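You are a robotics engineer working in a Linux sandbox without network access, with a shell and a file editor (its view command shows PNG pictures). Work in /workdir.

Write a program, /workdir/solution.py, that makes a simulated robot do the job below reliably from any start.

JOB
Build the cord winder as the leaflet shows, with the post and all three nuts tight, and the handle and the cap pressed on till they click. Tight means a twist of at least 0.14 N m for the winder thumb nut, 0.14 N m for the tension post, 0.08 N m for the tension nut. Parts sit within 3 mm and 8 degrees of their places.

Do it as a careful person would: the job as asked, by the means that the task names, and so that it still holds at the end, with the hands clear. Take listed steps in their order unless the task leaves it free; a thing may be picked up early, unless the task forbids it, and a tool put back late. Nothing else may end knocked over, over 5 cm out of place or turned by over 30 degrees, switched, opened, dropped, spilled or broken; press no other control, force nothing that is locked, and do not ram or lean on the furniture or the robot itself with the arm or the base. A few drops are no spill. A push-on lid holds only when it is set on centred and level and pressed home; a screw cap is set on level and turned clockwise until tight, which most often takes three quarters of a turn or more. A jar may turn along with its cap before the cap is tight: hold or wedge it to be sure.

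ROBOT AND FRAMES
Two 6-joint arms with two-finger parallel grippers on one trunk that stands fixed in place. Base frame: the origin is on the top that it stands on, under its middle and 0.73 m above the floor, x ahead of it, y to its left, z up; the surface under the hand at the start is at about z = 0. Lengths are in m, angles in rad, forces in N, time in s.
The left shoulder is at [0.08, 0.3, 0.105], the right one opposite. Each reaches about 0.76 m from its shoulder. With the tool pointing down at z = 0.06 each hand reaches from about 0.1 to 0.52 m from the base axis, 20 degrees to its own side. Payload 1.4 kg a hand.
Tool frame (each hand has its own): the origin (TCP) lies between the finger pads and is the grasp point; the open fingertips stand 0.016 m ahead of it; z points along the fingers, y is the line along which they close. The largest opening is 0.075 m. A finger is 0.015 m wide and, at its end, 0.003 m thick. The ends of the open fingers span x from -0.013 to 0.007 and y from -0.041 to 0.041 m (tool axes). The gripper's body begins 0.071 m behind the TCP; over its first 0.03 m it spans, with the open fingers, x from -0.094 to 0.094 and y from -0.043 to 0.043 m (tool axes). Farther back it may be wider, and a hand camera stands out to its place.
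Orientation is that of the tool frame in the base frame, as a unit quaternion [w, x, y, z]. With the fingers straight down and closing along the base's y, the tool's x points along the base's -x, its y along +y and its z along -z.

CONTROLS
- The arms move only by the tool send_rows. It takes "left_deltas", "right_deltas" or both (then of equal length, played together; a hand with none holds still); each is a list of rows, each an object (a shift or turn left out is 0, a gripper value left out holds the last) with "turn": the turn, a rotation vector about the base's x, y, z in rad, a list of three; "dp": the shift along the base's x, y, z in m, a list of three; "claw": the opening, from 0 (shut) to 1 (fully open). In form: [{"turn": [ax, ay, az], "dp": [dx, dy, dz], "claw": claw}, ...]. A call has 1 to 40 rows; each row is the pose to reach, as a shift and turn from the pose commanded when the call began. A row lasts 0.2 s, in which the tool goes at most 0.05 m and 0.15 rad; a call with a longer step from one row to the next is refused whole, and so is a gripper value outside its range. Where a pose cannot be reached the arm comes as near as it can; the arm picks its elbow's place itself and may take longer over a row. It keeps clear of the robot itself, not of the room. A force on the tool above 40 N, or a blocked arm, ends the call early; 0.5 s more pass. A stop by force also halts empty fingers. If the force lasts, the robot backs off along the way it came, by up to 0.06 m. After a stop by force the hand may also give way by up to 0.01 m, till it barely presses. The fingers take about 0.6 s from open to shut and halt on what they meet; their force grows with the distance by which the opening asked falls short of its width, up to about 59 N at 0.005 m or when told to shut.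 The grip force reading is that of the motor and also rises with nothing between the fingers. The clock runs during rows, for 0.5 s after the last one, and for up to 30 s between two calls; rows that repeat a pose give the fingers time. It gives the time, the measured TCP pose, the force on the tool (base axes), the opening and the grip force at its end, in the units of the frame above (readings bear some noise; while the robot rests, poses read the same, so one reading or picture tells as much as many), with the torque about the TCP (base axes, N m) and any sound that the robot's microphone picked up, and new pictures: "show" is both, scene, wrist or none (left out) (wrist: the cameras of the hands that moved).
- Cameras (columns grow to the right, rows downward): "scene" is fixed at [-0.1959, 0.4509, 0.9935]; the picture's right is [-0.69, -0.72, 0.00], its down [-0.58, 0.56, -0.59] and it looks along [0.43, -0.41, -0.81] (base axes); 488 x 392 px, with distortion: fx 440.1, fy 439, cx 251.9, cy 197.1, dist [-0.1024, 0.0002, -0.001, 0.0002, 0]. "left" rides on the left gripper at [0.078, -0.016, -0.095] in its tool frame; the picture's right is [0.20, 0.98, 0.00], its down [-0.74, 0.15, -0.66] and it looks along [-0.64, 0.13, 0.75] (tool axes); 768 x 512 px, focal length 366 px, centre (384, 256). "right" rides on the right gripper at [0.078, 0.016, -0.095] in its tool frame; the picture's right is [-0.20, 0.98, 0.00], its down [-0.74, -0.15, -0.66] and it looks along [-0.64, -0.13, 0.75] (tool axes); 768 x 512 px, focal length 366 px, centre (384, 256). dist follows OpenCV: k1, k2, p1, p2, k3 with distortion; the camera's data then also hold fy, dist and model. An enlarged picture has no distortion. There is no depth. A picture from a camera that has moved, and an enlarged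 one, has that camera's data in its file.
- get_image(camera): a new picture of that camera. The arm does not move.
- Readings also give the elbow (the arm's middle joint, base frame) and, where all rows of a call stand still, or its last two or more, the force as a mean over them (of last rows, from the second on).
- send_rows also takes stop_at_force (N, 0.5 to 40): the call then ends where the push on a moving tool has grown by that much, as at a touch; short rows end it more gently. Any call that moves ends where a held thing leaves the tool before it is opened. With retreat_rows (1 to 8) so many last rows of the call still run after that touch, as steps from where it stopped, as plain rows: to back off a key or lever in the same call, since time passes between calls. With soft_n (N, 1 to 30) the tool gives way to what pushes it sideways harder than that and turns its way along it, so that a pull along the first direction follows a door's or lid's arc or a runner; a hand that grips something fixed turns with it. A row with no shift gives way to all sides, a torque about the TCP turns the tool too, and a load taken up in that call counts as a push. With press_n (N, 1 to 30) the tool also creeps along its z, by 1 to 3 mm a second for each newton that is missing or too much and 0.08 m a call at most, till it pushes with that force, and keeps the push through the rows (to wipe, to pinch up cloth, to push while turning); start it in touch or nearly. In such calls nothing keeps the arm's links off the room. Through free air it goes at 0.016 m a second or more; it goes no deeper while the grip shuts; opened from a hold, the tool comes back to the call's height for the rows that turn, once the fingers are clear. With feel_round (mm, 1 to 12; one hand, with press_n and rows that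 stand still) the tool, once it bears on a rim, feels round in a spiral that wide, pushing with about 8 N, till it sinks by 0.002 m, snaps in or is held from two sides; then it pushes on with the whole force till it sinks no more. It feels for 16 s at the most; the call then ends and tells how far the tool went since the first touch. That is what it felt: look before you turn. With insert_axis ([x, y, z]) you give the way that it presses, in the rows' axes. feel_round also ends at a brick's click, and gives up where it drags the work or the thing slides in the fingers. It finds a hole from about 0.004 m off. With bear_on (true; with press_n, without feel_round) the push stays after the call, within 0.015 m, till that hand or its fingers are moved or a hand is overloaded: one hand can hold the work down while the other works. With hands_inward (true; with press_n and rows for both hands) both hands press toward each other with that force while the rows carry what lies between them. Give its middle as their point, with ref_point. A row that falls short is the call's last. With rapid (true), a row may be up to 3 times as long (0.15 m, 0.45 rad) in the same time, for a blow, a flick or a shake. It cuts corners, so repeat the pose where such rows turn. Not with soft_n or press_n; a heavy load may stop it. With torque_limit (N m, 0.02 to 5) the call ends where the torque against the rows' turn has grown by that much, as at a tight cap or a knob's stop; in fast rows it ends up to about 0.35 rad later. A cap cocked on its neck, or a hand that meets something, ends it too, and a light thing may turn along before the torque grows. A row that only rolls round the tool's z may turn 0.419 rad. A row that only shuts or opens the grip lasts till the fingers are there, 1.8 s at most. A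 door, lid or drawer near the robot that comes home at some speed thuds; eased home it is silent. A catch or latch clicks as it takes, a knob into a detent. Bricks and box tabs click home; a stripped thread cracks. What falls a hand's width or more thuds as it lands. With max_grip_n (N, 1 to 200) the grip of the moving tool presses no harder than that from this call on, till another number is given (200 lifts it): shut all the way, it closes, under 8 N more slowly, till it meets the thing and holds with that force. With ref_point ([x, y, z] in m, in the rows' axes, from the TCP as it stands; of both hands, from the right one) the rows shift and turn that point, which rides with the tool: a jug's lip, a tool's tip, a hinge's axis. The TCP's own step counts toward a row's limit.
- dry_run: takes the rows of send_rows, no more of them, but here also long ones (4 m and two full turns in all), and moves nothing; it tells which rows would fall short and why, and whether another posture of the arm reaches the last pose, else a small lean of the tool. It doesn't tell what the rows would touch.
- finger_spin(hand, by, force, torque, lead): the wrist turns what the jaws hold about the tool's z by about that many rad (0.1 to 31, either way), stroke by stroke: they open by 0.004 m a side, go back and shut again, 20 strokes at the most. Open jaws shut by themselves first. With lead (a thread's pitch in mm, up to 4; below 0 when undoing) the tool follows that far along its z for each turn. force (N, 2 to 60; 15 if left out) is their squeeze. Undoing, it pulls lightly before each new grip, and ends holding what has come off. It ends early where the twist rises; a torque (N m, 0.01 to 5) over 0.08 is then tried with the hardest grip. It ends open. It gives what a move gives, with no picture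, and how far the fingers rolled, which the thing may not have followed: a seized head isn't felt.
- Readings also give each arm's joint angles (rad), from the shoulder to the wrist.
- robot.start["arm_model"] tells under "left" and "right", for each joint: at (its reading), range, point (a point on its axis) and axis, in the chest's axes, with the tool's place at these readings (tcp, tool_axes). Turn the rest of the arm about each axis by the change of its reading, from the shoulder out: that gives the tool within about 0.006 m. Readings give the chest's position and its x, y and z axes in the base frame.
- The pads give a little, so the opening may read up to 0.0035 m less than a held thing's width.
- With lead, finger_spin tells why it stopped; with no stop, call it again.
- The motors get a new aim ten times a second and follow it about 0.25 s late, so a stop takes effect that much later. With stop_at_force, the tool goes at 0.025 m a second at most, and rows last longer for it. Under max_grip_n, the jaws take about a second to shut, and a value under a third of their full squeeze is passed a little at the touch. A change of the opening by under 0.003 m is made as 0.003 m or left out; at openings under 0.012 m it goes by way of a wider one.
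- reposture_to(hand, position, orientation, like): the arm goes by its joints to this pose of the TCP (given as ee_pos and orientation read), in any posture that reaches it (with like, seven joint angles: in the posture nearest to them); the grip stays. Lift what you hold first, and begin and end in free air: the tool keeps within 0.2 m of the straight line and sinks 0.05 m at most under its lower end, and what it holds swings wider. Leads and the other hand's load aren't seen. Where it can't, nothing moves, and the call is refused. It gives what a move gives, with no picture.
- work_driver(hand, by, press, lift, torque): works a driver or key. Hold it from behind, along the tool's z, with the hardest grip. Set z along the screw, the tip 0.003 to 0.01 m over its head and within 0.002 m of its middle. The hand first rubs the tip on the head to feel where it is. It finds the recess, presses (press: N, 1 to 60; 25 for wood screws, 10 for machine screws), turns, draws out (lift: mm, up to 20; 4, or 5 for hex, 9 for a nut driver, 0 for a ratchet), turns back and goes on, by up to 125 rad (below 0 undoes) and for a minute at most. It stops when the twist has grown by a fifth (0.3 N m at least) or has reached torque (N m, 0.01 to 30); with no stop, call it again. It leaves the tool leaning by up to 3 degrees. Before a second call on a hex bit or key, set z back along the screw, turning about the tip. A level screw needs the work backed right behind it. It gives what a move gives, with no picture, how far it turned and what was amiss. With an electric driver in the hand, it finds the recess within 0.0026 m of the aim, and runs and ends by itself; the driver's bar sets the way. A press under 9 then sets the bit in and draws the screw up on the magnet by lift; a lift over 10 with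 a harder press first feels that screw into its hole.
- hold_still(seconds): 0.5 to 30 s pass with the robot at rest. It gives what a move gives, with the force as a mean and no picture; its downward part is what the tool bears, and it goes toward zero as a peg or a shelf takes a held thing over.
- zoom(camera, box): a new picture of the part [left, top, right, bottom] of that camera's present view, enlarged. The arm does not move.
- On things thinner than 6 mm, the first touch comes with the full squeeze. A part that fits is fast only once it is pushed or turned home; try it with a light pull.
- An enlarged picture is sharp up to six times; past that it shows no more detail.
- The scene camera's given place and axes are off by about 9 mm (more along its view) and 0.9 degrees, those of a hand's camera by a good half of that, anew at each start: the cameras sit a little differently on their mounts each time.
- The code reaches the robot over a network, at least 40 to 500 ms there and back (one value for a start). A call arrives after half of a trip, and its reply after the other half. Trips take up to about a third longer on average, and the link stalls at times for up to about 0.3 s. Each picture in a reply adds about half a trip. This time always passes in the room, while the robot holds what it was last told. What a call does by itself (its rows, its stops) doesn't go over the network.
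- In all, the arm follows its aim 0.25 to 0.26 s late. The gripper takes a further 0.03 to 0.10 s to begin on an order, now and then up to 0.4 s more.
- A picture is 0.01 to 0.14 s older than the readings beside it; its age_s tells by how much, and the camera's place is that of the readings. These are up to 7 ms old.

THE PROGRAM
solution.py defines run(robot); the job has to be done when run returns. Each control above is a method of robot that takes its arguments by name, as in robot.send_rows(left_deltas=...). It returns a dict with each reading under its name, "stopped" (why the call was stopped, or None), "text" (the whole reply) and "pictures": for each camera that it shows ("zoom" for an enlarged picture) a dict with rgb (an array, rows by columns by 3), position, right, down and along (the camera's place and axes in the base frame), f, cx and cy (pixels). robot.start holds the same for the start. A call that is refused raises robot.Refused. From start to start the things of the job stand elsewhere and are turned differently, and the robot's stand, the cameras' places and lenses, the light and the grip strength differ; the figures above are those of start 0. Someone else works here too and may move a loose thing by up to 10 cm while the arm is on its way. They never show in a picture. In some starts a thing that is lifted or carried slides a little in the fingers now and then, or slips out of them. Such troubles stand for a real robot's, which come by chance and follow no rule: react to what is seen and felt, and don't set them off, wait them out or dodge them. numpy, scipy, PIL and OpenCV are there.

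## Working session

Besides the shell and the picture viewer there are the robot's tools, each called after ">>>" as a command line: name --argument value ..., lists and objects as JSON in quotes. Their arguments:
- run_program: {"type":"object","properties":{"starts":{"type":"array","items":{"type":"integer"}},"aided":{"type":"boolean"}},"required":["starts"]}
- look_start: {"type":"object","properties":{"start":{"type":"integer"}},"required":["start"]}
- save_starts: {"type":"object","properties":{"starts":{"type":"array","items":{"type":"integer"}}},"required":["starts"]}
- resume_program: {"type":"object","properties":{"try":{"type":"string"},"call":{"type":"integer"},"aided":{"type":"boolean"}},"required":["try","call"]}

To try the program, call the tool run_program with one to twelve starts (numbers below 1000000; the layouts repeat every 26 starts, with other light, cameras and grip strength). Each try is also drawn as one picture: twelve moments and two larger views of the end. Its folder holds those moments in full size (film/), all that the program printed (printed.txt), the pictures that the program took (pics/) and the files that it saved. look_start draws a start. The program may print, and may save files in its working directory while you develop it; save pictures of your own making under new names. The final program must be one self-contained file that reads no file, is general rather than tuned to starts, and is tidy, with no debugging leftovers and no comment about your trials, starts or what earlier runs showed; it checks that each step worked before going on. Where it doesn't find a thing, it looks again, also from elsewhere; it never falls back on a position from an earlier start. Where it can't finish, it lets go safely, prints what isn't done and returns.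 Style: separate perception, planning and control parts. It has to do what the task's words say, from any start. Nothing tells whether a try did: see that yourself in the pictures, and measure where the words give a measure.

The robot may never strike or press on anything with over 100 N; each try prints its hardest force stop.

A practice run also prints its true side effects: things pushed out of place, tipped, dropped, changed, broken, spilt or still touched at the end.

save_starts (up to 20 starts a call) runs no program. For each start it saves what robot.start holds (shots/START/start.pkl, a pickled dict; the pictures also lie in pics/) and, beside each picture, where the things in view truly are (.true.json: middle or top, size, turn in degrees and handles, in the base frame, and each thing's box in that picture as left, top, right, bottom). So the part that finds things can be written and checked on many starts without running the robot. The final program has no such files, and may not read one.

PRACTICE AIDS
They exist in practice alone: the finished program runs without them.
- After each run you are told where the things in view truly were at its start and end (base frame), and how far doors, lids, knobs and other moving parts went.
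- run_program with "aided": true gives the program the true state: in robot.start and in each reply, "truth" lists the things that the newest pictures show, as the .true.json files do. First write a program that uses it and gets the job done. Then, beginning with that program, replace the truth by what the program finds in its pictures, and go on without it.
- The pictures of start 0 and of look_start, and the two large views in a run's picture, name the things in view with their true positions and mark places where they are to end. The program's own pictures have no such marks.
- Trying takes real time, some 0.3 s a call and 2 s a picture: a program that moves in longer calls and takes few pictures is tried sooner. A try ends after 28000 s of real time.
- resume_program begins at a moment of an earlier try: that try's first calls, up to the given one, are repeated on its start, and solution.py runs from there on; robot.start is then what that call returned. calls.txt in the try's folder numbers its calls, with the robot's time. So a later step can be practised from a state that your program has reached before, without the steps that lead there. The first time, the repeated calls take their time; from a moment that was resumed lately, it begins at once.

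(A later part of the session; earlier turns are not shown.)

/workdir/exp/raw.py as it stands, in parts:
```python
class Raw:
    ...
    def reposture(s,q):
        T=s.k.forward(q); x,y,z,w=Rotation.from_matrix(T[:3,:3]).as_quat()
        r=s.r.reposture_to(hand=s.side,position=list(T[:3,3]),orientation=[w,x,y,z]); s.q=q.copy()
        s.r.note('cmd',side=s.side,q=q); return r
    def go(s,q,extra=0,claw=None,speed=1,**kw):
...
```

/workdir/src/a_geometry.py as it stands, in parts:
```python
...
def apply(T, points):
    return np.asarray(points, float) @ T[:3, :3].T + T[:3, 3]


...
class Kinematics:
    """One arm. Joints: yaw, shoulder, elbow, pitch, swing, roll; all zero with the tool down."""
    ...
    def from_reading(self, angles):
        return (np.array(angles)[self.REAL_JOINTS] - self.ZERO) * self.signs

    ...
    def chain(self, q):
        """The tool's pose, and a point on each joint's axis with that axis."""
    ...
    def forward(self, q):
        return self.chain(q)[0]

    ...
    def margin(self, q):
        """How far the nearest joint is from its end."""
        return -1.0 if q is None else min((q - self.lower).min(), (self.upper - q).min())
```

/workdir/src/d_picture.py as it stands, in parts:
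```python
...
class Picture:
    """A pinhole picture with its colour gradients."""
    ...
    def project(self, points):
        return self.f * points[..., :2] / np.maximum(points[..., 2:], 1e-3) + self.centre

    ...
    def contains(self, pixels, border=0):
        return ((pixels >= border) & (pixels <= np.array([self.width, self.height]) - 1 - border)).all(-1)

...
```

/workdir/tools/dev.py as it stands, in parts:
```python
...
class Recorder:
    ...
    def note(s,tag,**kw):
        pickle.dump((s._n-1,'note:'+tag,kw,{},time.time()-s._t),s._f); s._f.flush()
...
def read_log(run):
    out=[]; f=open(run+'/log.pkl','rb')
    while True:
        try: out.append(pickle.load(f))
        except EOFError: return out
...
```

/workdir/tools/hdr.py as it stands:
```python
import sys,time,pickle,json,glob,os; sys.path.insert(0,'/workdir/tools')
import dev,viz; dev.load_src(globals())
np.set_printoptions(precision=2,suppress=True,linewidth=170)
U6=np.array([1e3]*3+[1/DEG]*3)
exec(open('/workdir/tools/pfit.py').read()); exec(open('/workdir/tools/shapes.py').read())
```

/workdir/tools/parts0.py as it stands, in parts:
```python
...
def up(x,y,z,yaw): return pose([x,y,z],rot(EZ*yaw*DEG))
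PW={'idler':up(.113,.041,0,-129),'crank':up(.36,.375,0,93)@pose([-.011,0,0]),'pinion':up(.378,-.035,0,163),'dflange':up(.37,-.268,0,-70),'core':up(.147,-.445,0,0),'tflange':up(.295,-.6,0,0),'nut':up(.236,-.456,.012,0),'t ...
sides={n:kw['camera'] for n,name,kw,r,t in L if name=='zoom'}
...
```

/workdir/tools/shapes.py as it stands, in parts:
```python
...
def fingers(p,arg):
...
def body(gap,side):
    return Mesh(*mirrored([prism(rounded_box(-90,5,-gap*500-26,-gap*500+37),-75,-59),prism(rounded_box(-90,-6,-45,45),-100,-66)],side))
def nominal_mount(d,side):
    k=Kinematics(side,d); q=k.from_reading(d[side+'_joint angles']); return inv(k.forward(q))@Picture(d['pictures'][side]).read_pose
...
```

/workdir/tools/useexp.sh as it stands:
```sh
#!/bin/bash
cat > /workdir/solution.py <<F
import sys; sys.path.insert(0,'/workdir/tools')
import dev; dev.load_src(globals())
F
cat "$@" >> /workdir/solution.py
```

View /workdir/start0/pics/000_scene.png

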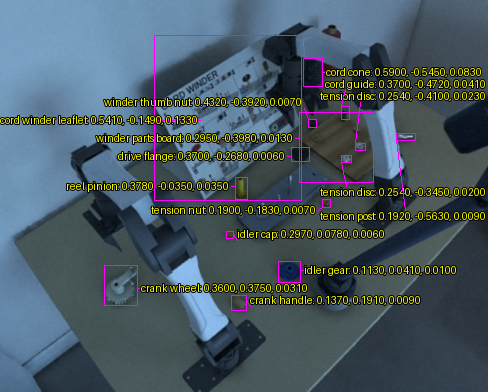

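```bash
cd /workdir && cat exp/e3.py && ls runs runs/006_start0 shots/0 shots/0/pics && cat tools/mont.py tools/sheets.py && python3 -c "
import pickle
print(pickle.load(open('v/parts.pkl','rb')))
print(pickle.load(open('v/fingers2.pkl','rb')))
print(pickle.load(open('v/plate2.pkl','rb')))
"
```

```text
PARTS0={'crank':([0.36,0.375,0.031],.065),'idler':([0.113,0.041,0.01],.034),'pinion':([0.378,-0.035,0.035],.045),'dflange':([0.37,-0.268,0.006],.034),
'core':([0.147,-0.445,0.022],.033),'tflange':([0.295,-0.6,0.006],.034),'disc1':([0.254,-0.345,0.02],.02),'disc2':([0.254,-0.41,0.023],.02),'guide':([0.37,-0.472,0.041],.04),
'nut':([0.236,-0.456,0.019],.018),'cap':([0.297,0.078,0.006],.015),'handle':([0.137,0.191,0.009],.025),'post':([0.192,-0.563,0.009],.042),'tnut':([0.19,-0.183,0.007],.016),
'hole':([0.307,-0.465,0.02],.02),'pin':([0.25,-0.458,0.02],.02),'boss':([.37,-.345,.02],.025),'spR':([.28,-.12,.085],.025),'spI':([.28,-.08,.03],.025),'spC':([.28,-.02,.05],.03),'slot':([.28,-.205,.014],.035)}
def run(robot):
    robot=dev.Recorder(robot)
    R=Raw(robot,'right'); Lf=Raw(robot,'left')
    R.reposture(R.k.inverse(R.tool([0.32,-0.3,0.15],tilt=0.1)))
    Lf.reposture(Lf.k.inverse(Lf.tool([0.32,0.3,0.15],tilt=0.1)))
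    def look(a,p,names,**kw):
        r=a.go(a.k.inverse(a.tool(p,**kw)),extra=4,show='wrist')
        pic=Picture(r['pictures'][a.side])
        for nm in names.split():
            c,rad=PARTS0[nm]; s=apply(inv(pic.read_pose),c); u,v=pic.project(s); h=max(43,pic.f*rad/s[2]+14)
            if not(0<u<768 and 0<v<512): print('out',nm,p,u,v); continue
            u=np.clip(u,1.5*h,768-1.5*h); v=np.clip(v,h,512-h)
            robot.zoom(camera=a.side,box=[int(u-1.5*h),int(v-h),int(u+1.5*h),int(v+h)]); robot.note('part',name=nm)
    def scene(a):
        p=Picture(robot.start['pictures']['scene']); u,v=p.project(apply(inv(p.read_pose),apply(a.k.forward(a.q),[0,0,-0.09])))
        u=np.clip(u,75,488-75); v=np.clip(v,60,392-60)
        robot.zoom(camera='scene',box=[int(u-75),int(v-60),int(u+75),int(v+60)]); robot.note('part',name='gripper')
    look(R,[0.27,-0.37,0.10],'disc1 disc2 nut hole pin',tilt=0.05)
    look(R,[0.27,-0.40,0.12],'disc1 disc2 guide hole boss dflange',tilt=0.25)
    look(R,[0.37,-0.47,0.13],'guide boss hole',tilt=0.1,roll=-0.6)
    look(R,[0.30,-0.60,0.08],'tflange post',tilt=0.05,roll=0.3)
    look(R,[0.20,-0.57,0.08],'post tflange',tilt=0.05)
    look(R,[0.20,-0.57,0.08],'post tflange guide',tilt=0.05,roll=1.5)
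    look(R,[0.13,-0.52,0.10],'core post',tilt=0.0,roll=1.7)
    look(R,[0.15,-0.56,0.10],'core',tilt=0.1,roll=0)
    look(R,[0.10,-0.66,0.08],'',tilt=0.05)
    for claw in (1,0.7,0.4,0.15,0):
        R.go(R.q,extra=4,claw=claw,show='wrist')
        robot.zoom(camera='right',box=[240,170,540,370]); robot.note('part',name='fingers')
    R.go(R.q,extra=2,claw=1)
    look(R,[0.27,-0.45,0.14],'nut pin disc2 disc1',tilt=0.05,roll=1.9)
    look(R,[0.37,-0.30,0.10],'dflange boss',tilt=0.05)
    look(R,[0.22,-0.20,0.10],'tnut slot spR',tilt=0.0,roll=-0.6)
    look(R,[0.19,-0.13,0.15],'spR spI spC pinion slot',tilt=0.2,roll=-0.9); scene(R)
    look(R,[0.29,-0.10,0.15],'spR spI spC pinion',tilt=0.05,roll=-0.3); scene(R)
    look(R,[0.29,-0.08,0.15],'spR spI spC pinion',tilt=0.05,roll=0.9); scene(R)
    look(R,[0.20,-0.10,0.15],'spR slot tnut',tilt=0.05,roll=-1.9); scene(R)
    look(R,[0.13,-0.02,0.08],'idler',tilt=0.05); scene(R)
    look(R,[0.15,0.05,0.08],'idler handle',tilt=0.05); scene(R)
    look(R,[0.30,-0.3,0.15],'',tilt=0.1)
    look(Lf,[0.36,0.375,0.13],'crank',tilt=0.05)
    look(Lf,[0.26,0.34,0.12],'crank',tilt=0.15)
    look(Lf,[0.35,0.40,0.13],'crank',tilt=0.05,roll=1.5); scene(Lf)
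    look(Lf,[0.33,0.33,0.13],'crank',tilt=0.05,roll=-1.6); scene(Lf)
    look(Lf,[0.30,0.08,0.08],'cap pinion',tilt=0.05)
    look(Lf,[0.25,0.12,0.06],'cap',tilt=0.1)
    look(Lf,[0.16,0.13,0.10],'handle idler',tilt=0.0,roll=-0.6)
    look(Lf,[0.2,0.19,0.10],'handle',tilt=0.0,roll=-1.9)
runs:
002_start1
003_start5
004_start0
005_start0
006_start0

runs/006_start0:
calls.txt
film
film.png
log.pkl
pics
printed.txt
solution.py

shots/0:
pics
start.pkl

shots/0/pics:
000_left.json
000_left.png
000_left.true.json
000_right.json
000_right.png
000_right.true.json
000_scene.json
000_scene.png
000_scene.true.json
import sys, cv2, numpy as np
def mont(files,out,cols=3,scale=1.0,gamma=0.7):
    import os
    if os.path.exists(out): os.remove(out)
    ims=[]
    for f in files:
        im=cv2.imread(f) if isinstance(f,str) else f
        im=(255*(im/255.)**gamma).astype(np.uint8)
        if scale!=1: im=cv2.resize(im,None,fx=scale,fy=scale,interpolation=cv2.INTER_AREA if scale<1 else cv2.INTER_CUBIC)
        if isinstance(f,str): cv2.putText(im,f[-34:],(3,12),0,0.42,(0,255,255),1)
        ims.append(im)
    h=max(i.shape[0] for i in ims); w=max(i.shape[1] for i in ims)
    rows=(len(ims)+cols-1)//cols
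    M=np.zeros((rows*h,cols*w,3),np.uint8)
    for k,i in enumerate(ims):
        M[k//cols*h:k//cols*h+i.shape[0],k%cols*w:k%cols*w+i.shape[1]]=i
    cv2.imwrite(out,M)
if __name__=='__main__':
    mont(sys.argv[4:],sys.argv[1],int(sys.argv[2]),float(sys.argv[3]))
import sys; sys.path.insert(0,'/workdir/tools')
import dev,viz,cv2,numpy as np
run=sys.argv[1]; L=dev.read_log(run); F=dev.pic_files(run)
ims=[];lab=[]
size=int(sys.argv[4])
for want in sys.argv[2].split(','):
  for n,name,kw,r,t in L:
    if name=='note:part' and kw['name']==want:
        im=cv2.imread(F[n,'zoom']); im=(255*(im/255.)**.65).astype(np.uint8)
        h,w=im.shape[:2]
        if want not in('fingers','gripper'): im=im[:,(w-h)//2:(w+h)//2]
        ims.append(cv2.resize(im,None,fx=size/h,fy=size/h,interpolation=cv2.INTER_AREA)); lab.append(f'{want} {n}')
viz.sheet(ims,'/workdir/v/a.png',int(sys.argv[3]),lab)
{'idler': {'t0': np.float64(-3.233355257486795), 'w0': np.float64(2.363163006229052), 'w1': np.float64(2.052257614395995), 't2': np.float64(2.8749089546318944), 'w2': np.float64(0.6497914461757238), 'h': np.float64(9.880469968106095), 'rh': np.float64(10.309005024686549), 'H': 20, 'rb': np.float64(5.467008946935062)}, 'crank': {'t0': np.float64(-3.6293753447600663), 'w0': np.float64(2.415993153575537), 'w1': np.float64(1.8832773799978981), 't2': np.float64(2.3177075501689854), 'w2': np.float64(0.7101101976099129), 'h': np.float64(9.454774024167735), 'rh': np.float64(12.773379758402227), 'H': np.float64(37.78431094007854), 'rb': np.float64(5.218302042257852), 'za': np.float64(31.260159441437306), 'wa': np.float64(9.243328411342478), 'xa': np.float64(50.55024288195547), 'rp': np.float64(3.0373599836613288), 'Hp': 62}, 'pinion': {'t0': np.float64(-3.61239173082998), 'w0': np.float64(2.409666311268658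), 'w1': np.float64(1.8610564000006677), 't2': np.float64(2.283740486218749), 'w2': np.float64(0.6401648184041607), 'h': np.float64(9.571187079749883), 'rc': np.float64(11.08213668815255), 'hc': np.float64(13.249617216166136), 'af': np.float64(15.75707857633408), 'hh': np.float64(19.093035025755455), 'rt': np.float64(7.58903770441821), 'H': 70, 'rb': np.float64(5.3444138933861165)}, 'dflange': {'R': 28, 'h': np.float64(4.798532619466779), 'rh': np.float64(14.03390554811619), 'H': np.float64(10.965927490416698), 'af': np.float64(17.279922646290974)}, 'core': {'R': np.float64(17.36910081598405), 'ri': np.float64(14.753901532609225), 'H': 44}, 'tflange': {'R': 28, 'h': np.float64(6.979642827737886), 'rh': 13.5, 'H': 12, 'rb': np.float64(7.9330090592361655)}}
({'xf': 3.7, 'yi1': np.float64(4.23877290729591), 'xb0': np.float64(-8.944341209104273), 'xb1': np.float64(-80.82902040210679), 'zt': np.float64(-61.38550170150708), 't0': np.float64(2.9974510080615406), 'zk': np.float64(-11.098284462608152), 'yk': np.float64(7.526357929080385), 'zu': np.float64(-53.50818837447422), 'yu': np.float64(24.77278865558617), 'yt': np.float64(24.72127841493319), 't0b': np.float64(3.073167674961631), 'zkb': np.float64(-10.426835784005004), 'ykb': np.float64(7.783572947089431), 'zub': np.float64(-47.37149874110207), 'yub': np.float64(23.113626810649958), 'ytb': np.float64(23.43503788318205), 'tip': 16}, array([[-1.92385690e-01,  9.81319389e-01, -5.15204475e-05,
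         2.61122857e-03],
       [-7.41745986e-01, -1.45452180e-01, -6.54718684e-01,
        -7.75960788e-04],
       [-6.42495633e-01, -1.25920291e-01,  7.55872636e-01,
         1.25187577e-01],
       [ 0.00000000e+00,  0.00000000e+00,  0.00000000e+00,
         1.00000000e+00]]))
{'x0': np.float64(-158.34953216437097), 'x1': np.float64(127.01021495126709), 'w': np.float64(47.89172676776795), 'h': 14, 'rc': np.float64(9.691001893340312), 'bx0': -147.01529353724715, 'bx1': np.float64(115.58244711658519), 'by': np.float64(36.13445175987526), 'bw': np.float64(4.80620153938669), 'bh': np.float64(4.424549387668687), 'cx': np.float64(-101.02553327653995), 'ix': np.float64(-40.489457943860174), 'cw': np.float64(14.976883984868469), 'iw': np.float64(10.003978700341602), 'rw': np.float64(8.978667335196118), 'wh': np.float64(16.025500094537676), 'sr': np.float64(4.968835680326446), 'tr': np.float64(3.0318467227963155), 'cs': np.float64(55.011885321097985), 'ct': np.float64(64.00097576042718), 'is_': np.float64(34.93819834160392), 'it': np.float64(42.35754818026581), 'rs': np.float64(87.0068587239569), 'rt': np.float64(96.3507762527516), 'px': np.float64(62.374239115377854), 'pr': np.float64(3.2617220864113334), 'sx': np.float64(106.53658568845576), 'sw': np.float64(2.9361237748742837), 'sl': np.float64(6.45221890846136)}
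```

```bash
cd /workdir && rm -f v/a.png && python3 tools/sheets.py runs/006_start0 nut,tnut,cap,handle,post,guide,disc1,disc2,pin,hole 7 220 && ls runs/003_start5/pics
```

```text
000_left.json
000_left.png
000_right.json
000_right.png
000_scene.json
000_scene.png
001_zoom.json
001_zoom.png
002_zoom.json
002_zoom.png
003_zoom.json
003_zoom.png
004_zoom.json
004_zoom.png
005_zoom.json
005_zoom.png
006_zoom.json
006_zoom.png
007_zoom.json
007_zoom.png
008_zoom.json
008_zoom.png
009_zoom.json
009_zoom.png
```

View /workdir/v/a.png

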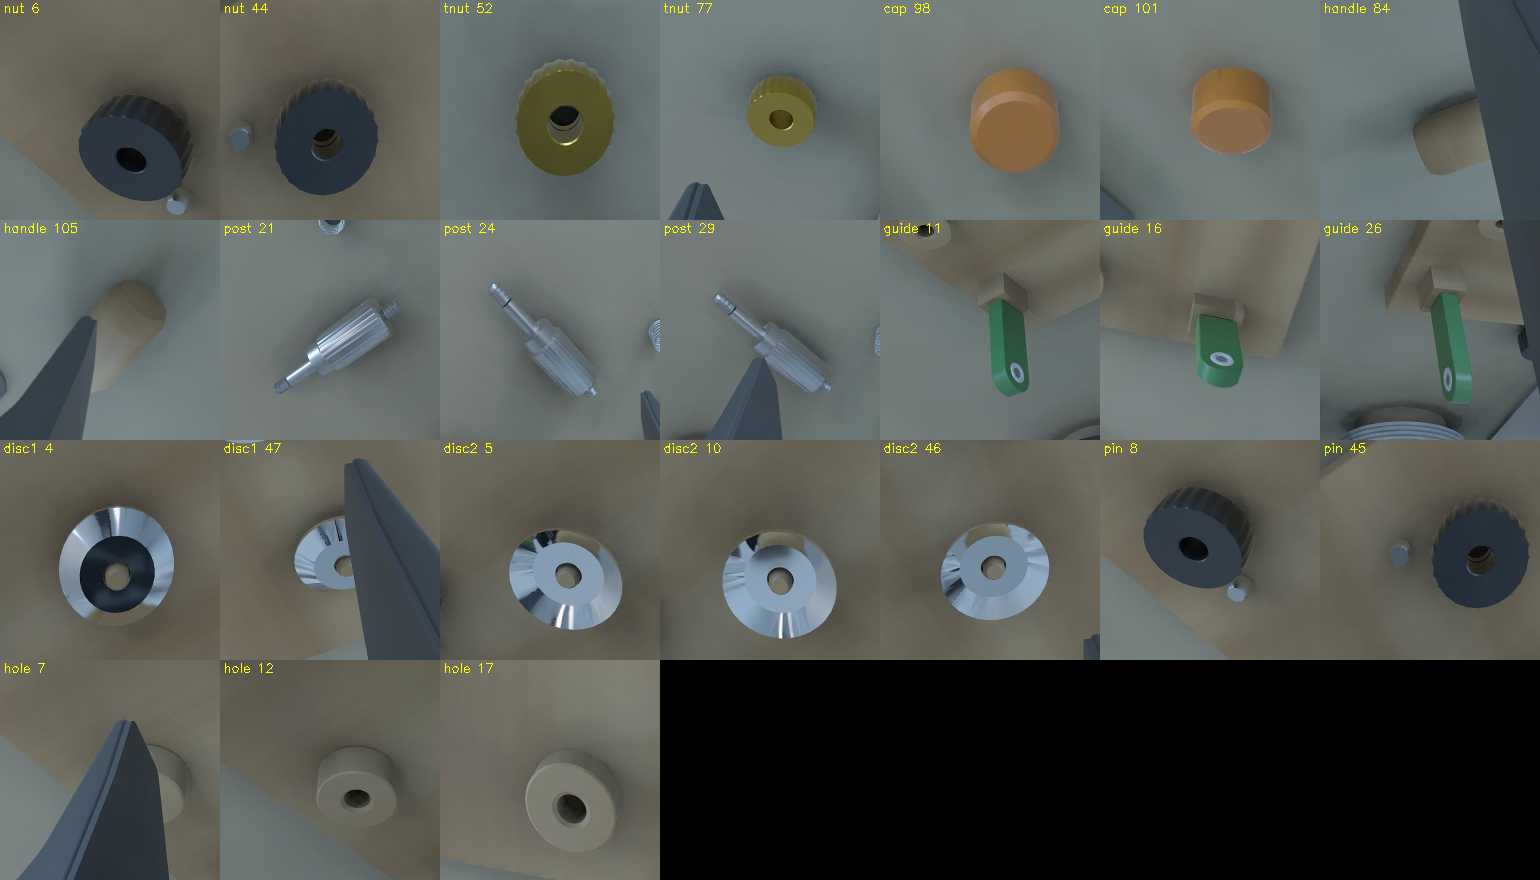

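```bash
cd /workdir && rm -f v/a.png && python3 tools/mont.py v/a.png 3 0.68 runs/003_start5/pics/00[1-9]_zoom.png
```

```text
(no output)
```

View /workdir/v/a.png

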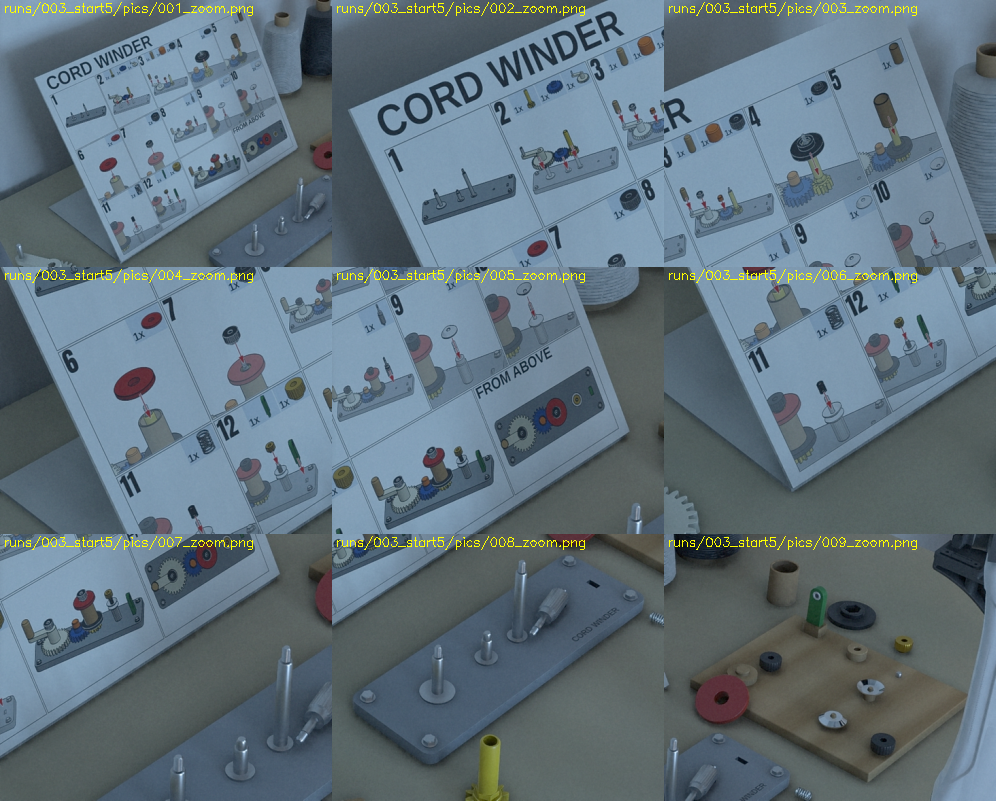

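```bash
cd /workdir && sed -i "s/'crank':up(.36,.375,0,93)@pose(\[-.011,0,0\])/'crank':up(.36,.375,0,273)@pose([-.011,0,0])/" tools/parts0.py && rm -f v/a.png && time python3 tools/parts0.py crank,nut,tnut,cap,disc1,disc2,post,guide
python3 - <<'E'
import pickle,json
for s in range(13):
    d=pickle.load(open(f'/workdir/shots/{s}/start.pkl','rb'))
    print(s,{c:(round(p['f']),p['rgb'].shape[:2],'dist' in p, round(p['cx']),round(p['cy'])) for c,p in d['pictures'].items()})
print(d['pictures']['scene'].keys())
import sys; sys.path.insert(0,'/workdir/tools'); import dev
L=dev.read_log('/workdir/runs/006_start0')
print([r['text'] for n,name,kw,r,t in L if name=='send_rows'][1])
E
```

```text
crank
t0=-3.39 w0=2.39 w1=2.02 t2=2.63 w2=0.69 h=9.43 rh=12.81 H=38.02 rb=5.34 za=29.74 wa=9.06 xa=50.51 rp=3.02
support [0.78 0.74 0.78 0.81]
nut
h=3.99 rb=3.38
support [0.69 0.68]
tnut
h=3.94 rb=3.41
support [0.68 0.77]
cap
h=9.92 rt=7.57 H=11.15
support [0.94 0.93]
disc1
t=0.00 rf=8.50(±1.5) H=3.69 rb=3.39
support [0.93 0.74]
disc2
t=0.00 rf=8.50(±1.5) rb=3.34 zf=0.86
support [0.87 0.89 0.89]
post
r0=2.71 z1=7.28 R=9.00 z2=37.24 r2=7.91 z3=43.52 r3=2.46
support [0.64 0.48 0.5 ]
guide
t=3.85 w=9.17 zc=48.85(±0.4) re=5.14
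support [0.89 0.81 0.91]
0 {'scene': (440, (392, 488), True, 252, 197), 'right': (366, (512, 768), False, 384, 256), 'left': (366, (512, 768), False, 384, 256)}
1 {'scene': (491, (392, 488), True, 252, 197), 'right': (366, (512, 768), False, 384, 256), 'left': (366, (512, 768), False, 384, 256)}
2 {'scene': (411, (392, 488), True, 252, 197), 'right': (366, (512, 768), False, 384, 256), 'left': (366, (512, 768), False, 384, 256)}
3 {'scene': (482, (392, 488), True, 252, 197), 'right': (366, (512, 768), False, 384, 256), 'left': (366, (512, 768), False, 384, 256)}
4 {'scene': (453, (392, 488), True, 252, 197), 'right': (366, (512, 768), False, 384, 256), 'left': (366, (512, 768), False, 384, 256)}
5 {'scene': (469, (392, 488), True, 252, 197), 'right': (366, (512, 768), False, 384, 256), 'left': (366, (512, 768), False, 384, 256)}
6 {'scene': (394, (392, 488), True, 252, 197), 'right': (366, (512, 768), False, 384, 256), 'left': (366, (512, 768), False, 384, 256)}
7 {'scene': (491, (392, 488), True, 252, 197), 'right': (366, (512, 768), False, 384, 256), 'left': (366, (512, 768), False, 384, 256)}
8 {'scene': (450, (392, 488), True, 252, 197), 'right': (366, (512, 768), False, 384, 256), 'left': (366, (512, 768), False, 384, 256)}
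9 {'scene': (436, (392, 488), True, 252, 197), 'right': (366, (512, 768), False, 384, 256), 'left': (366, (512, 768), False, 384, 256)}
10 {'scene': (479, (392, 488), True, 252, 197), 'right': (366, (512, 768), False, 384, 256), 'left': (366, (512, 768), False, 384, 256)}
11 {'scene': (491, (392, 488), True, 252, 197), 'right': (366, (512, 768), False, 384, 256), 'left': (366, (512, 768), False, 384, 256)}
12 {'scene': (347, (392, 488), True, 252, 197), 'right': (366, (512, 768), False, 384, 256), 'left': (366, (512, 768), False, 384, 256)}
dict_keys(['position', 'right', 'down', 'along', 'f', 'cx', 'cy', 'fy', 'dist', 'model', 'age_s', 'rgb'])
clock: 9.4
left_ee_pos: [0.3204, 0.2979, 0.1519]
left_orientation: [0.051, -0.001, 0.999, -0.003]
left_contact_force: [0.9, 0.0, 1.2]
left_mean force: [0.65, -0.25, 1.1]
left_moment: [-0.01, 0.02, 0.02]
left_finger_gap: 0.0749
left_finger_force: 0.0
left_joint angles: [0.003, 0.033, 0.0, 1.672, 1.333, 1.566, 0.005]
left_elbow: [0.0889, 0.3001, 0.369]
right_ee_pos: [0.2697, -0.3989, 0.1214]
right_orientation: [0.116, 0.216, 0.969, -0.028]
right_contact_force: [1.1, -0.5, 1.0]
right_mean force: [1.64, -0.05, 0.8]
right_moment: [0.0, 0.03, -0.02]
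right_finger_gap: 0.0749
right_finger_force: 0.0
right_joint angles: [-0.438, -0.208, 0.0, 2.012, 1.1, 1.574, 0.0]
right_elbow: [0.029, -0.2849, 0.363]
right joints allow a turn about the tool's z of: [2.094, -2.094]
chest position: [0.0, 0.0002, 0.1051]
chest axes: [[1.0, 0.0, 0.0], [0.0, 1.0, 0.0], [0.0, 0.0, 1.0]]
real	0m5.817s
user	0m6.753s
sys	0m0.321s
```

View /workdir/v/a.png

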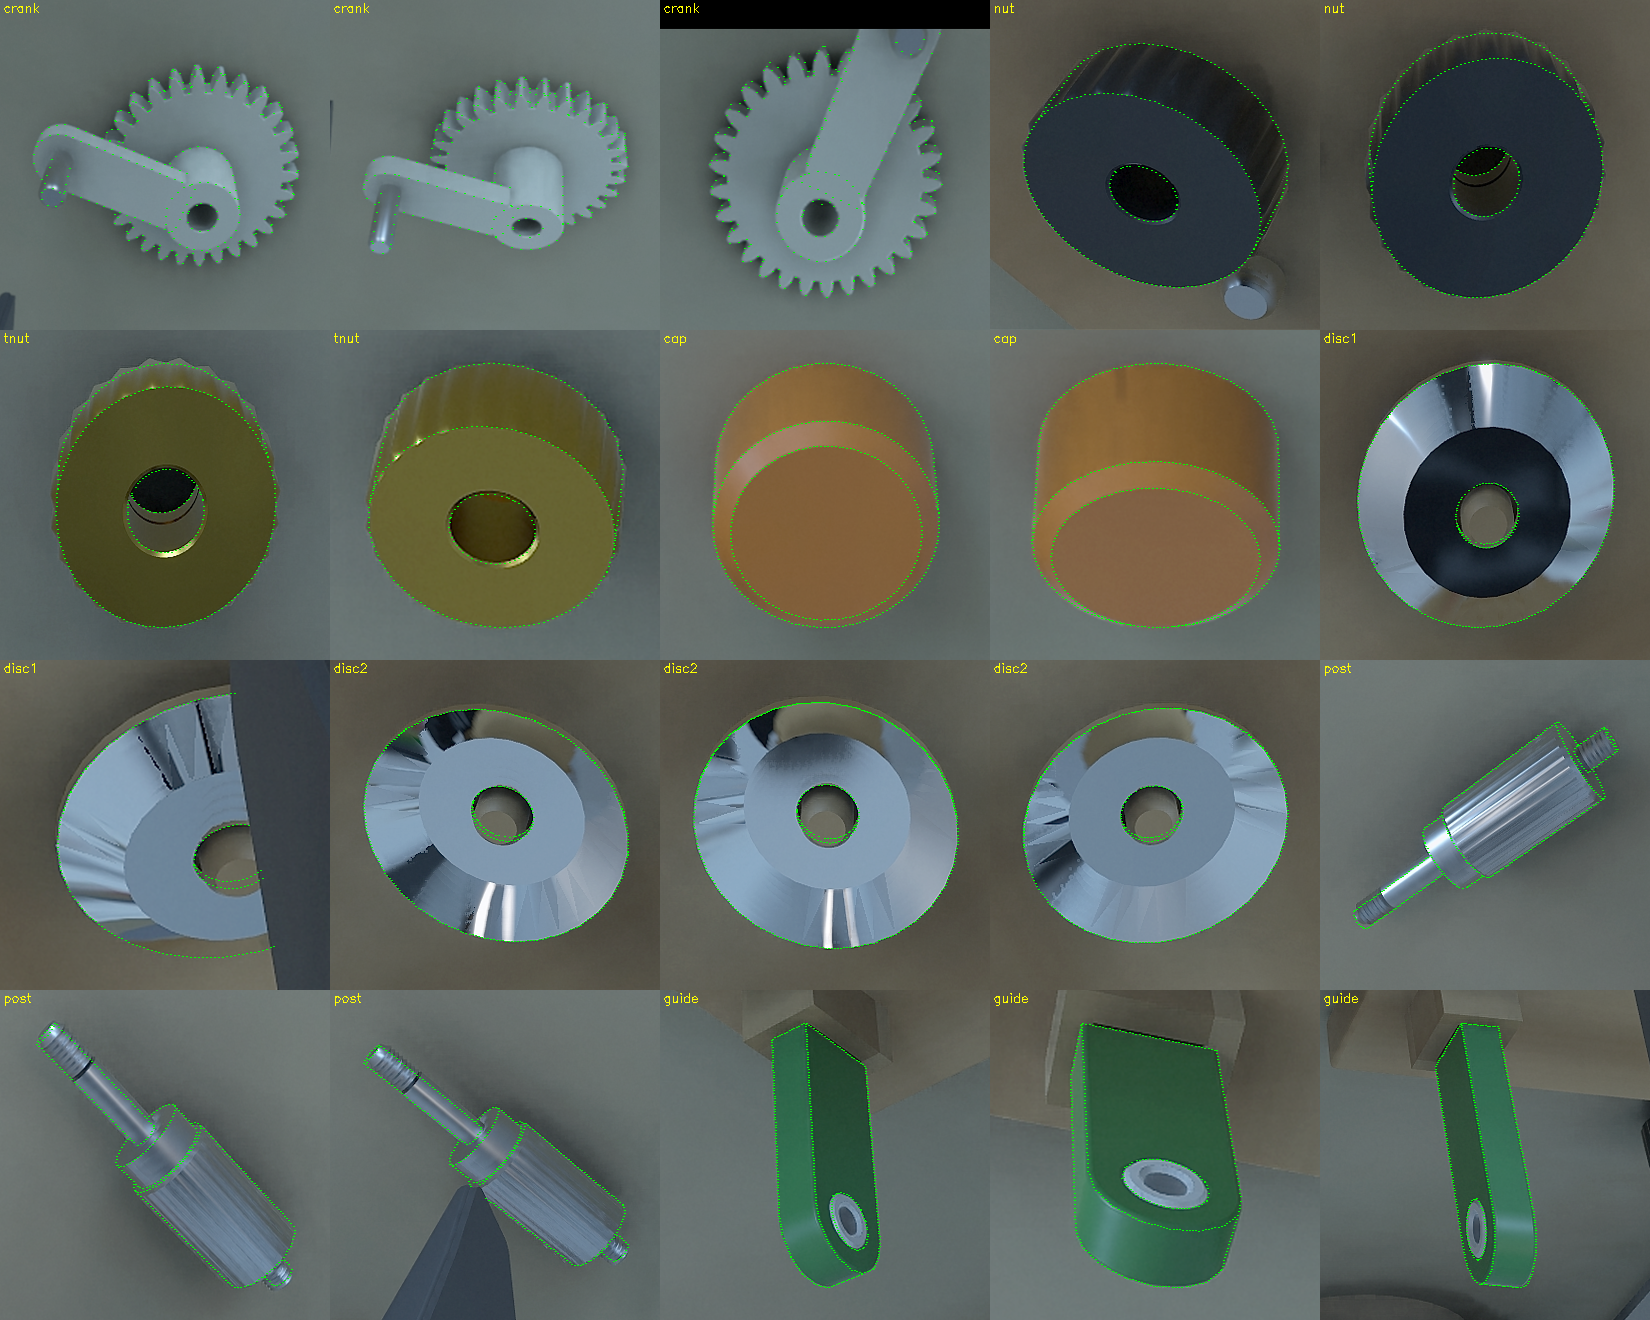

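```bash
cd /workdir && rm -f v/a.png && python3 tools/sheets.py runs/006_start0 gripper,fingers 5 290; python3 - <<'E'
import json,glob
for s in range(13):
    T={}
    for c in('scene','left','right'):
        d=json.load(open(f'/workdir/shots/{s}/pics/000_{c}.true.json'))
        if s==0 and c=='scene': print(json.dumps(d)[:900])
E
```

```text
{"time_s": 0.0, "things": [{"name": "crank wheel", "centre": [0.36, 0.375, 0.031], "size": [0.096, 0.074, 0.062], "yaw": 93.0, "tilt": 0, "foot_top_z": [0.0, 0.062], "box": [104, 265, 137, 305]}, {"name": "idler gear", "centre": [0.113, 0.041, 0.01], "size": [0.054, 0.054, 0.02], "yaw": -129.0, "tilt": 0, "foot_top_z": [0.0, 0.02], "box": [278, 261, 300, 282]}, {"name": "reel pinion", "centre": [0.378, -0.035, 0.035], "size": [0.034, 0.034, 0.07], "yaw": 163.0, "tilt": 0, "foot_top_z": [0.0, 0.07], "box": [235, 177, 247, 199]}, {"name": "drive flange", "centre": [0.37, -0.268, 0.006], "size": [0.056, 0.056, 0.012], "yaw": -70.0, "tilt": 0, "foot_top_z": [0.0, 0.012], "box": [291, 147, 309, 161]}, {"name": "tension disc", "centre": [0.254, -0.345, 0.02], "size": [0.028, 0.028, 0.005], "yaw": -90.0, "tilt": 180, "foot_top_z": [0.017, 0.022], "box": [341, 155, 351, 162]}, {"name": "tension 
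```

View /workdir/v/a.png

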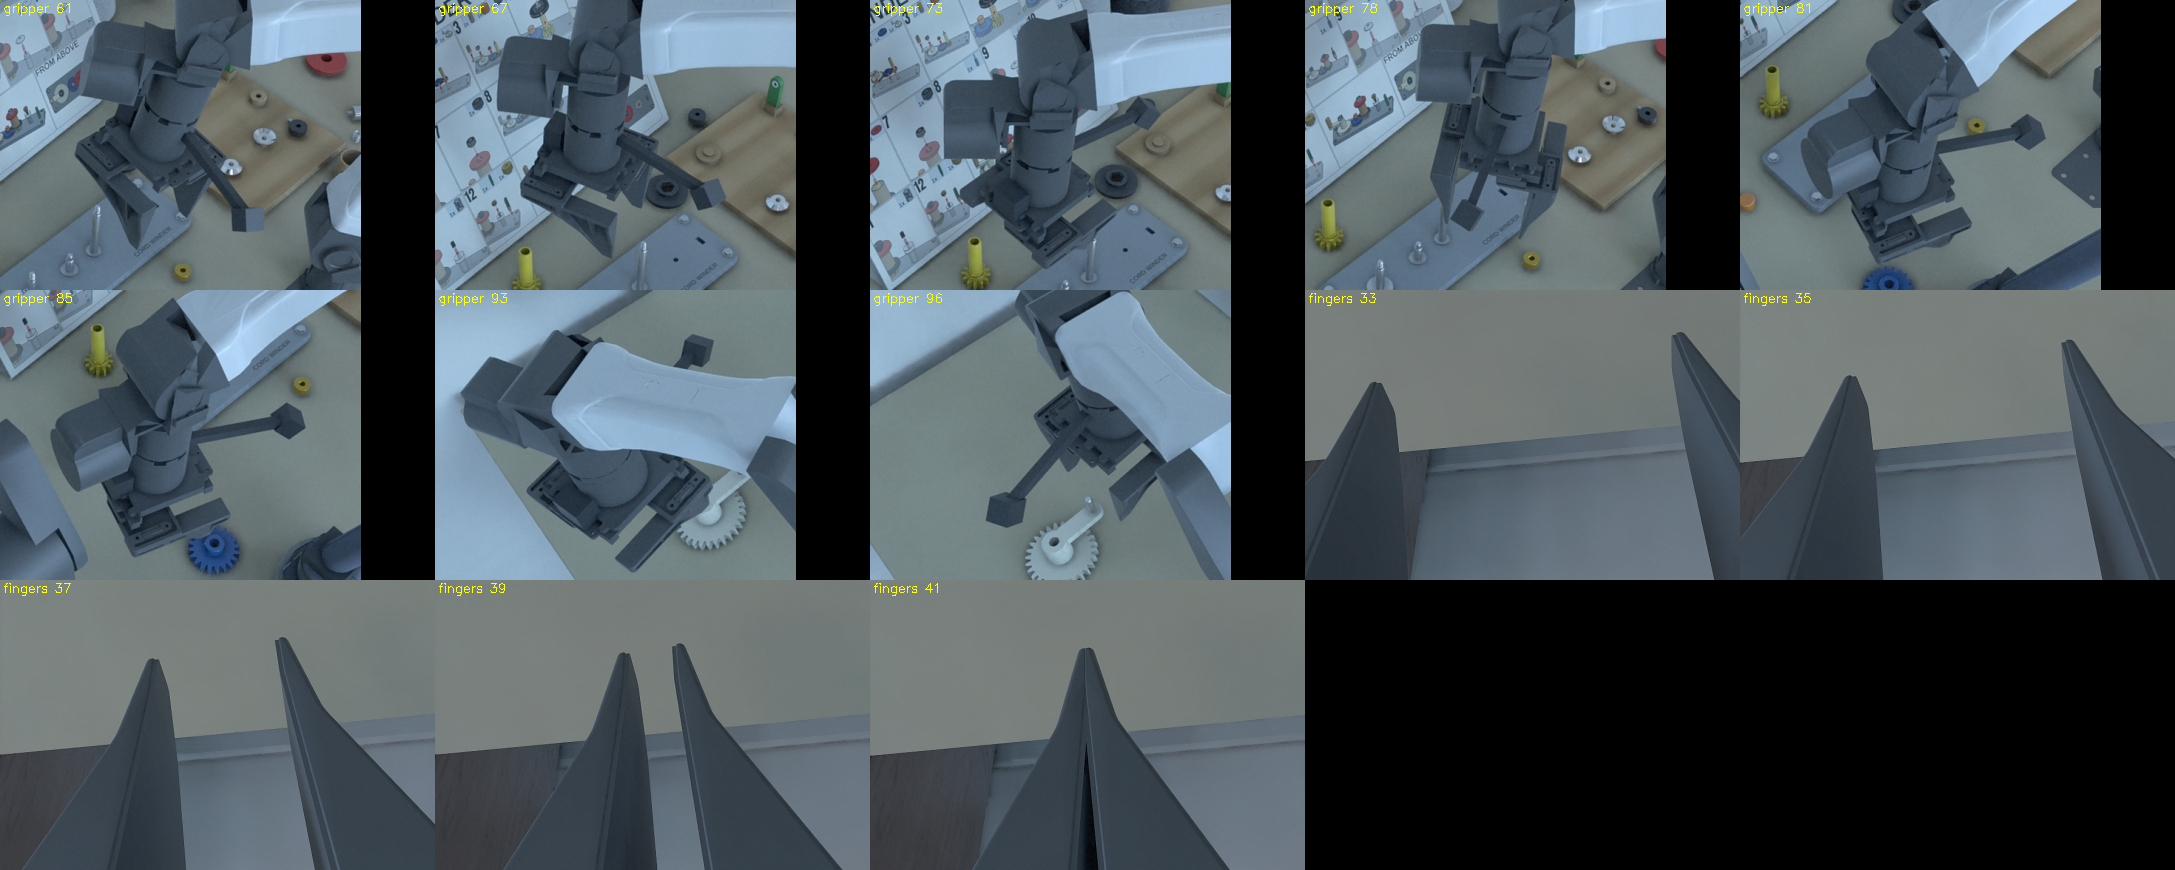

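```bash
cd /workdir && cat > tools/views0.py <<'E'
exec(open('/workdir/tools/hdr.py').read())
d=pickle.load(open('shots/0/start.pkl','rb')); k=Kinematics('right',d); M=nominal_mount(d,'right'); pic=Picture(d['pictures']['right'])
print(k.lower/DEG,k.upper/DEG)
fp,TT=pickle.load(open('v/fingers2.pkl','rb'))
mask=np.zeros((512,768),np.uint8)
for m in (fingers(fp,(.075,'right')),body(.075,'right')):
    P=pic.project(apply(TT,m.vertices))
    for q in m.quads: cv2.fillConvexPoly(mask,P[q].astype(np.int32),1)
mask=cv2.dilate(mask,np.ones((25,25)))
G=np.array([(x,y,0) for x in np.arange(0,.8,.02) for y in np.arange(-.9,.4,.02)]); r=np.linalg.norm(G[:,:2]-k.origin[:2],axis=1)
G=G[(r>.11)&(r<.68)&(G[:,1]<.12)&(G[:,1]>-.8)&(np.hypot(G[:,0],G[:,1])>.08)]
hull=np.array([[0,.04,.016],[0,-.04,.016],[-.094,.06,-.06],[-.094,-.06,-.06],[0,.06,-.06],[0,-.06,-.06],[.1,0,-.095]])
def cover(q):
    T,P,A=k.chain(q); C=T@M; H=apply(T,hull); rr=np.linalg.norm(H[:,:2]-k.origin[:2],axis=1)
    if not ((H[:,2]>.29)|((H[:,2]>.19)&(rr<.27))).all() or rr.min()<.12: return None
    S=apply(inv(C),G); px=pic.project(S); ok=(S[:,2]>.05)&pic.contains(px,35); i=px[ok].astype(int); ok[ok]=mask[i[:,1],i[:,0]]==0
    dv=C[:3,3]-G; dist=np.linalg.norm(dv,axis=1); c=dv[:,2]/dist
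    return ok*np.clip(.42/dist,0,1)*np.clip((c-.45)/.35,0,1),C
rng=np.random.default_rng(0); Q=[];V=[]
while len(Q)<9000:
    q=np.round(rng.uniform([-1.4,-.9,-.7,-1.5,-1.2,-2],[1.5,.9,.6,1.45,1.2,2]),1)
    if k.margin(q)<.05: continue
    c=cover(q)
    if c is not None and c[0].sum()>60: Q.append(q); V.append(c[0])
V=np.array(V,np.float32); print(len(G))
def total(sel):
    s=np.sort(V[sel],0); return s[-1].sum()+.6*s[-2].sum()
for n in (5,6):
    sel=list(rng.integers(0,len(Q),n))
    for it in range(4):
        for j in range(n):
            s=np.sort(V[sel[:j]+sel[j+1:]],0); a,b=s[-1],s[-2]
            sc=np.maximum(V,a).sum(1)+.6*np.maximum(np.minimum(V,a),b).sum(1); sel[j]=int(sc.argmax())
    s=np.sort(V[sel],0); print(n,s[-1].mean(),(s[-1]<.4).mean(),(s[-2]<.3).mean())
    for i in sorted(sel,key=lambda i:Q[i][0]):
        C=cover(Q[i])[1]; print(Q[i].tolist(),C[:3,3],C[:3,2],k.forward(Q[i])[:3,3],V[i].sum().round())
E
python3 tools/views0.py
```

```text
[-148.  -88.  -88. -178.  -88. -118.] [173. 118.  85.  -2.  88. 118.]
1475
5 0.8115296 0.021016949152542375 0.1857627118644068
[-0.9, -0.4, 0.1, -0.2, 0.6, -2.0] [ 0.3  -0.4   0.44] [ 0.05 -0.09 -0.99] [ 0.31 -0.41  0.32] 570.0
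[-0.9, -0.5, 0.3, -0.2, -0.6, 1.3] [ 0.02 -0.46  0.36] [ 0.45 -0.47 -0.76] [ 0.07 -0.52  0.27] 301.0
[-0.0, -0.4, 0.2, -0.1, -0.9, 1.9] [ 0.24 -0.43  0.44] [ 0.21 -0.19 -0.96] [ 0.26 -0.46  0.32] 487.0
[0.0, -0.5, 0.2, -0.2, 0.7, -1.9] [ 0.24 -0.17  0.44] [ 0.16  0.05 -0.99] [ 0.27 -0.16  0.32] 473.0
[0.2, -0.1, -0.2, -0.1, 0.5, -1.8] [ 0.31 -0.11  0.44] [ 0.14 -0.13 -0.98] [ 0.33 -0.13  0.32] 487.0
6 0.8498341 0.023728813559322035 0.1688135593220339
[-1.4, 0.1, -0.5, -0.1, 0.4, -1.5] [ 0.25 -0.57  0.44] [-0.24 -0.42 -0.87] [ 0.22 -0.62  0.33] 278.0
[-1.3, -0.5, 0.2, -0.3, 0.5, -2.0] [ 0.24 -0.47  0.43] [-0.05 -0.22 -0.98] [ 0.23 -0.5   0.31] 452.0
[-0.5, 0.0, -0.2, -0.5, 0.6, -1.8] [ 0.41 -0.34  0.45] [ 0.33 -0.25 -0.91] [ 0.45 -0.37  0.34] 416.0
[-0.2, -0.4, 0.5, -0.1, 0.9, -1.4] [ 0.24 -0.2   0.36] [ 0.02  0.18 -0.98] [ 0.25 -0.18  0.24] 405.0
[-0.0, -0.4, 0.2, -0.1, -0.9, 1.9] [ 0.24 -0.43  0.44] [ 0.21 -0.19 -0.96] [ 0.26 -0.46  0.32] 487.0
[0.2, -0.1, -0.2, -0.1, 0.5, -1.8] [ 0.31 -0.11  0.44] [ 0.14 -0.13 -0.98] [ 0.33 -0.13  0.32] 487.0
```

```bash
cd /workdir && cat > exp/e4.py <<'E'
VIEWS=[[-1.25,-0.3,0.0,-0.15,0.5,-1.9],[-0.55,-0.1,-0.1,-0.3,0.6,-1.8],[0.2,-0.2,-0.1,-0.1,0.6,-1.9],[0.75,-0.55,0.45,-0.1,0.0,0.0],
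 [1.05,-0.4,0.2,-0.15,-0.6,1.9],[0.45,-0.3,0.1,-0.15,-0.8,1.9],[-0.75,-0.5,0.3,-0.15,-0.7,1.6]]
def run(robot):
    robot=dev.Recorder(robot)
    A={s:Raw(robot,s) for s in('right','left')}
    mir=lambda s,q:np.array(q)*([1]*6 if s=='right' else [-1,1,1,1,-1,-1])
    for s,a in A.items():
        a.reposture(np.r_[a.q[0],-0.45,0.4,-0.1,0,0])
    A['left'].go(mir('left',[-1.3,-0.5,0.4,-0.1,0,0]))
    for s,a in A.items():
        for i,q in enumerate(VIEWS):
            r=a.go(mir(s,q),extra=3,claw=(1,.2)[i%2],show='wrist'); robot.note('view',side=s,i=i)
            for u in(0,384):
                for v in(0,256): robot.zoom(camera=s,box=[u,v,u+384,v+256])
        a.go(mir(s,[-1.3,-0.5,0.4,-0.1,0,0]),show='scene')
E
cat > tools/chk4.py <<'E'
exec(open('/workdir/tools/hdr.py').read()); exec(open('exp/e4.py').read())
for s in range(13):
    d=pickle.load(open(f'shots/{s}/start.pkl','rb')); k=Kinematics('right',d); q=k.from_reading(d['right_joint angles']); q1=np.r_[q[0],-0.45,0.4,-0.1,0,0]
    print(s,q,[k.forward(q+(q1-q)*t)[:3,3].round(3).tolist() for t in(0,.5,1)],k.origin)
for a,b in zip(VIEWS,VIEWS[1:]):
    a,b=np.array(a),np.array(b); print([apply(k.forward(a+(b-a)*t),[0,0,.016]).round(2).tolist() for t in(0,.33,.66,1)])
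E
python3 tools/chk4.py; tools/useexp.sh exp/raw.py exp/e4.py
```

```text
0 [ 0.01  0.46 -0.28 -0.14  0.01 -0.  ] [[0.397, -0.296, 0.119], [0.3, -0.297, 0.171], [0.199, -0.299, 0.171]] [ 0.06 -0.3   0.11]
1 [ 0.01  0.46 -0.28 -0.14  0.01 -0.01] [[0.397, -0.295, 0.118], [0.3, -0.297, 0.171], [0.199, -0.299, 0.171]] [ 0.06 -0.3   0.11]
2 [ 0.01  0.46 -0.28 -0.14  0.01 -0.01] [[0.396, -0.295, 0.119], [0.299, -0.297, 0.171], [0.199, -0.299, 0.171]] [ 0.06 -0.3   0.11]
3 [-1.08  0.38 -0.16 -0.23 -0.01  1.08] [[0.19, -0.629, 0.116], [0.153, -0.524, 0.166], [0.125, -0.423, 0.171]] [ 0.06 -0.3   0.1 ]
4 [ 0.01  0.46 -0.31 -0.12  0.01 -0.01] [[0.396, -0.295, 0.126], [0.299, -0.297, 0.174], [0.199, -0.299, 0.171]] [ 0.06 -0.3   0.1 ]
5 [-1.09  0.38 -0.18 -0.21 -0.01  1.08] [[0.188, -0.629, 0.12], [0.152, -0.524, 0.168], [0.125, -0.423, 0.171]] [ 0.06 -0.3   0.1 ]
6 [ 0.01  0.46 -0.28 -0.14  0.01 -0.01] [[0.396, -0.295, 0.119], [0.299, -0.297, 0.171], [0.199, -0.299, 0.171]] [ 0.06 -0.3   0.1 ]
7 [ 0.01  0.46 -0.28 -0.15  0.01 -0.01] [[0.398, -0.295, 0.119], [0.3, -0.297, 0.171], [0.199, -0.299, 0.171]] [ 0.06 -0.3   0.1 ]
8 [ 0.01  0.46 -0.28 -0.14  0.01 -0.01] [[0.396, -0.295, 0.118], [0.299, -0.297, 0.17], [0.199, -0.299, 0.171]] [ 0.06 -0.3   0.1 ]
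9 [ 0.01  0.46 -0.28 -0.14  0.01 -0.01] [[0.396, -0.295, 0.12], [0.299, -0.297, 0.171], [0.199, -0.299, 0.171]] [ 0.06 -0.3   0.1 ]
10 [ 0.01  0.43 -0.28 -0.15  0.01 -0.01] [[0.398, -0.295, 0.126], [0.299, -0.297, 0.173], [0.199, -0.299, 0.171]] [ 0.06 -0.3   0.1 ]
11 [ 0.01  0.46 -0.28 -0.14  0.01 -0.02] [[0.396, -0.295, 0.118], [0.299, -0.297, 0.171], [0.199, -0.299, 0.171]] [ 0.06 -0.3   0.1 ]
12 [-1.08  0.38 -0.17 -0.22 -0.01  1.08] [[0.189, -0.629, 0.119], [0.152, -0.524, 0.167], [0.125, -0.423, 0.171]] [ 0.06 -0.3   0.1 ]
[[0.26, -0.51, 0.3], [0.32, -0.48, 0.3], [0.37, -0.42, 0.3], [0.41, -0.35, 0.3]]
[[0.41, -0.35, 0.3], [0.4, -0.26, 0.31], [0.36, -0.18, 0.31], [0.3, -0.11, 0.31]]
[[0.3, -0.11, 0.31], [0.23, -0.11, 0.25], [0.17, -0.15, 0.2], [0.15, -0.21, 0.15]]
[[0.15, -0.21, 0.15], [0.21, -0.22, 0.18], [0.26, -0.21, 0.22], [0.29, -0.17, 0.27]]
[[0.29, -0.17, 0.27], [0.32, -0.22, 0.28], [0.34, -0.28, 0.3], [0.35, -0.34, 0.31]]
[[0.35, -0.34, 0.31], [0.29, -0.45, 0.3], [0.2, -0.51, 0.28], [0.09, -0.54, 0.27]]
```

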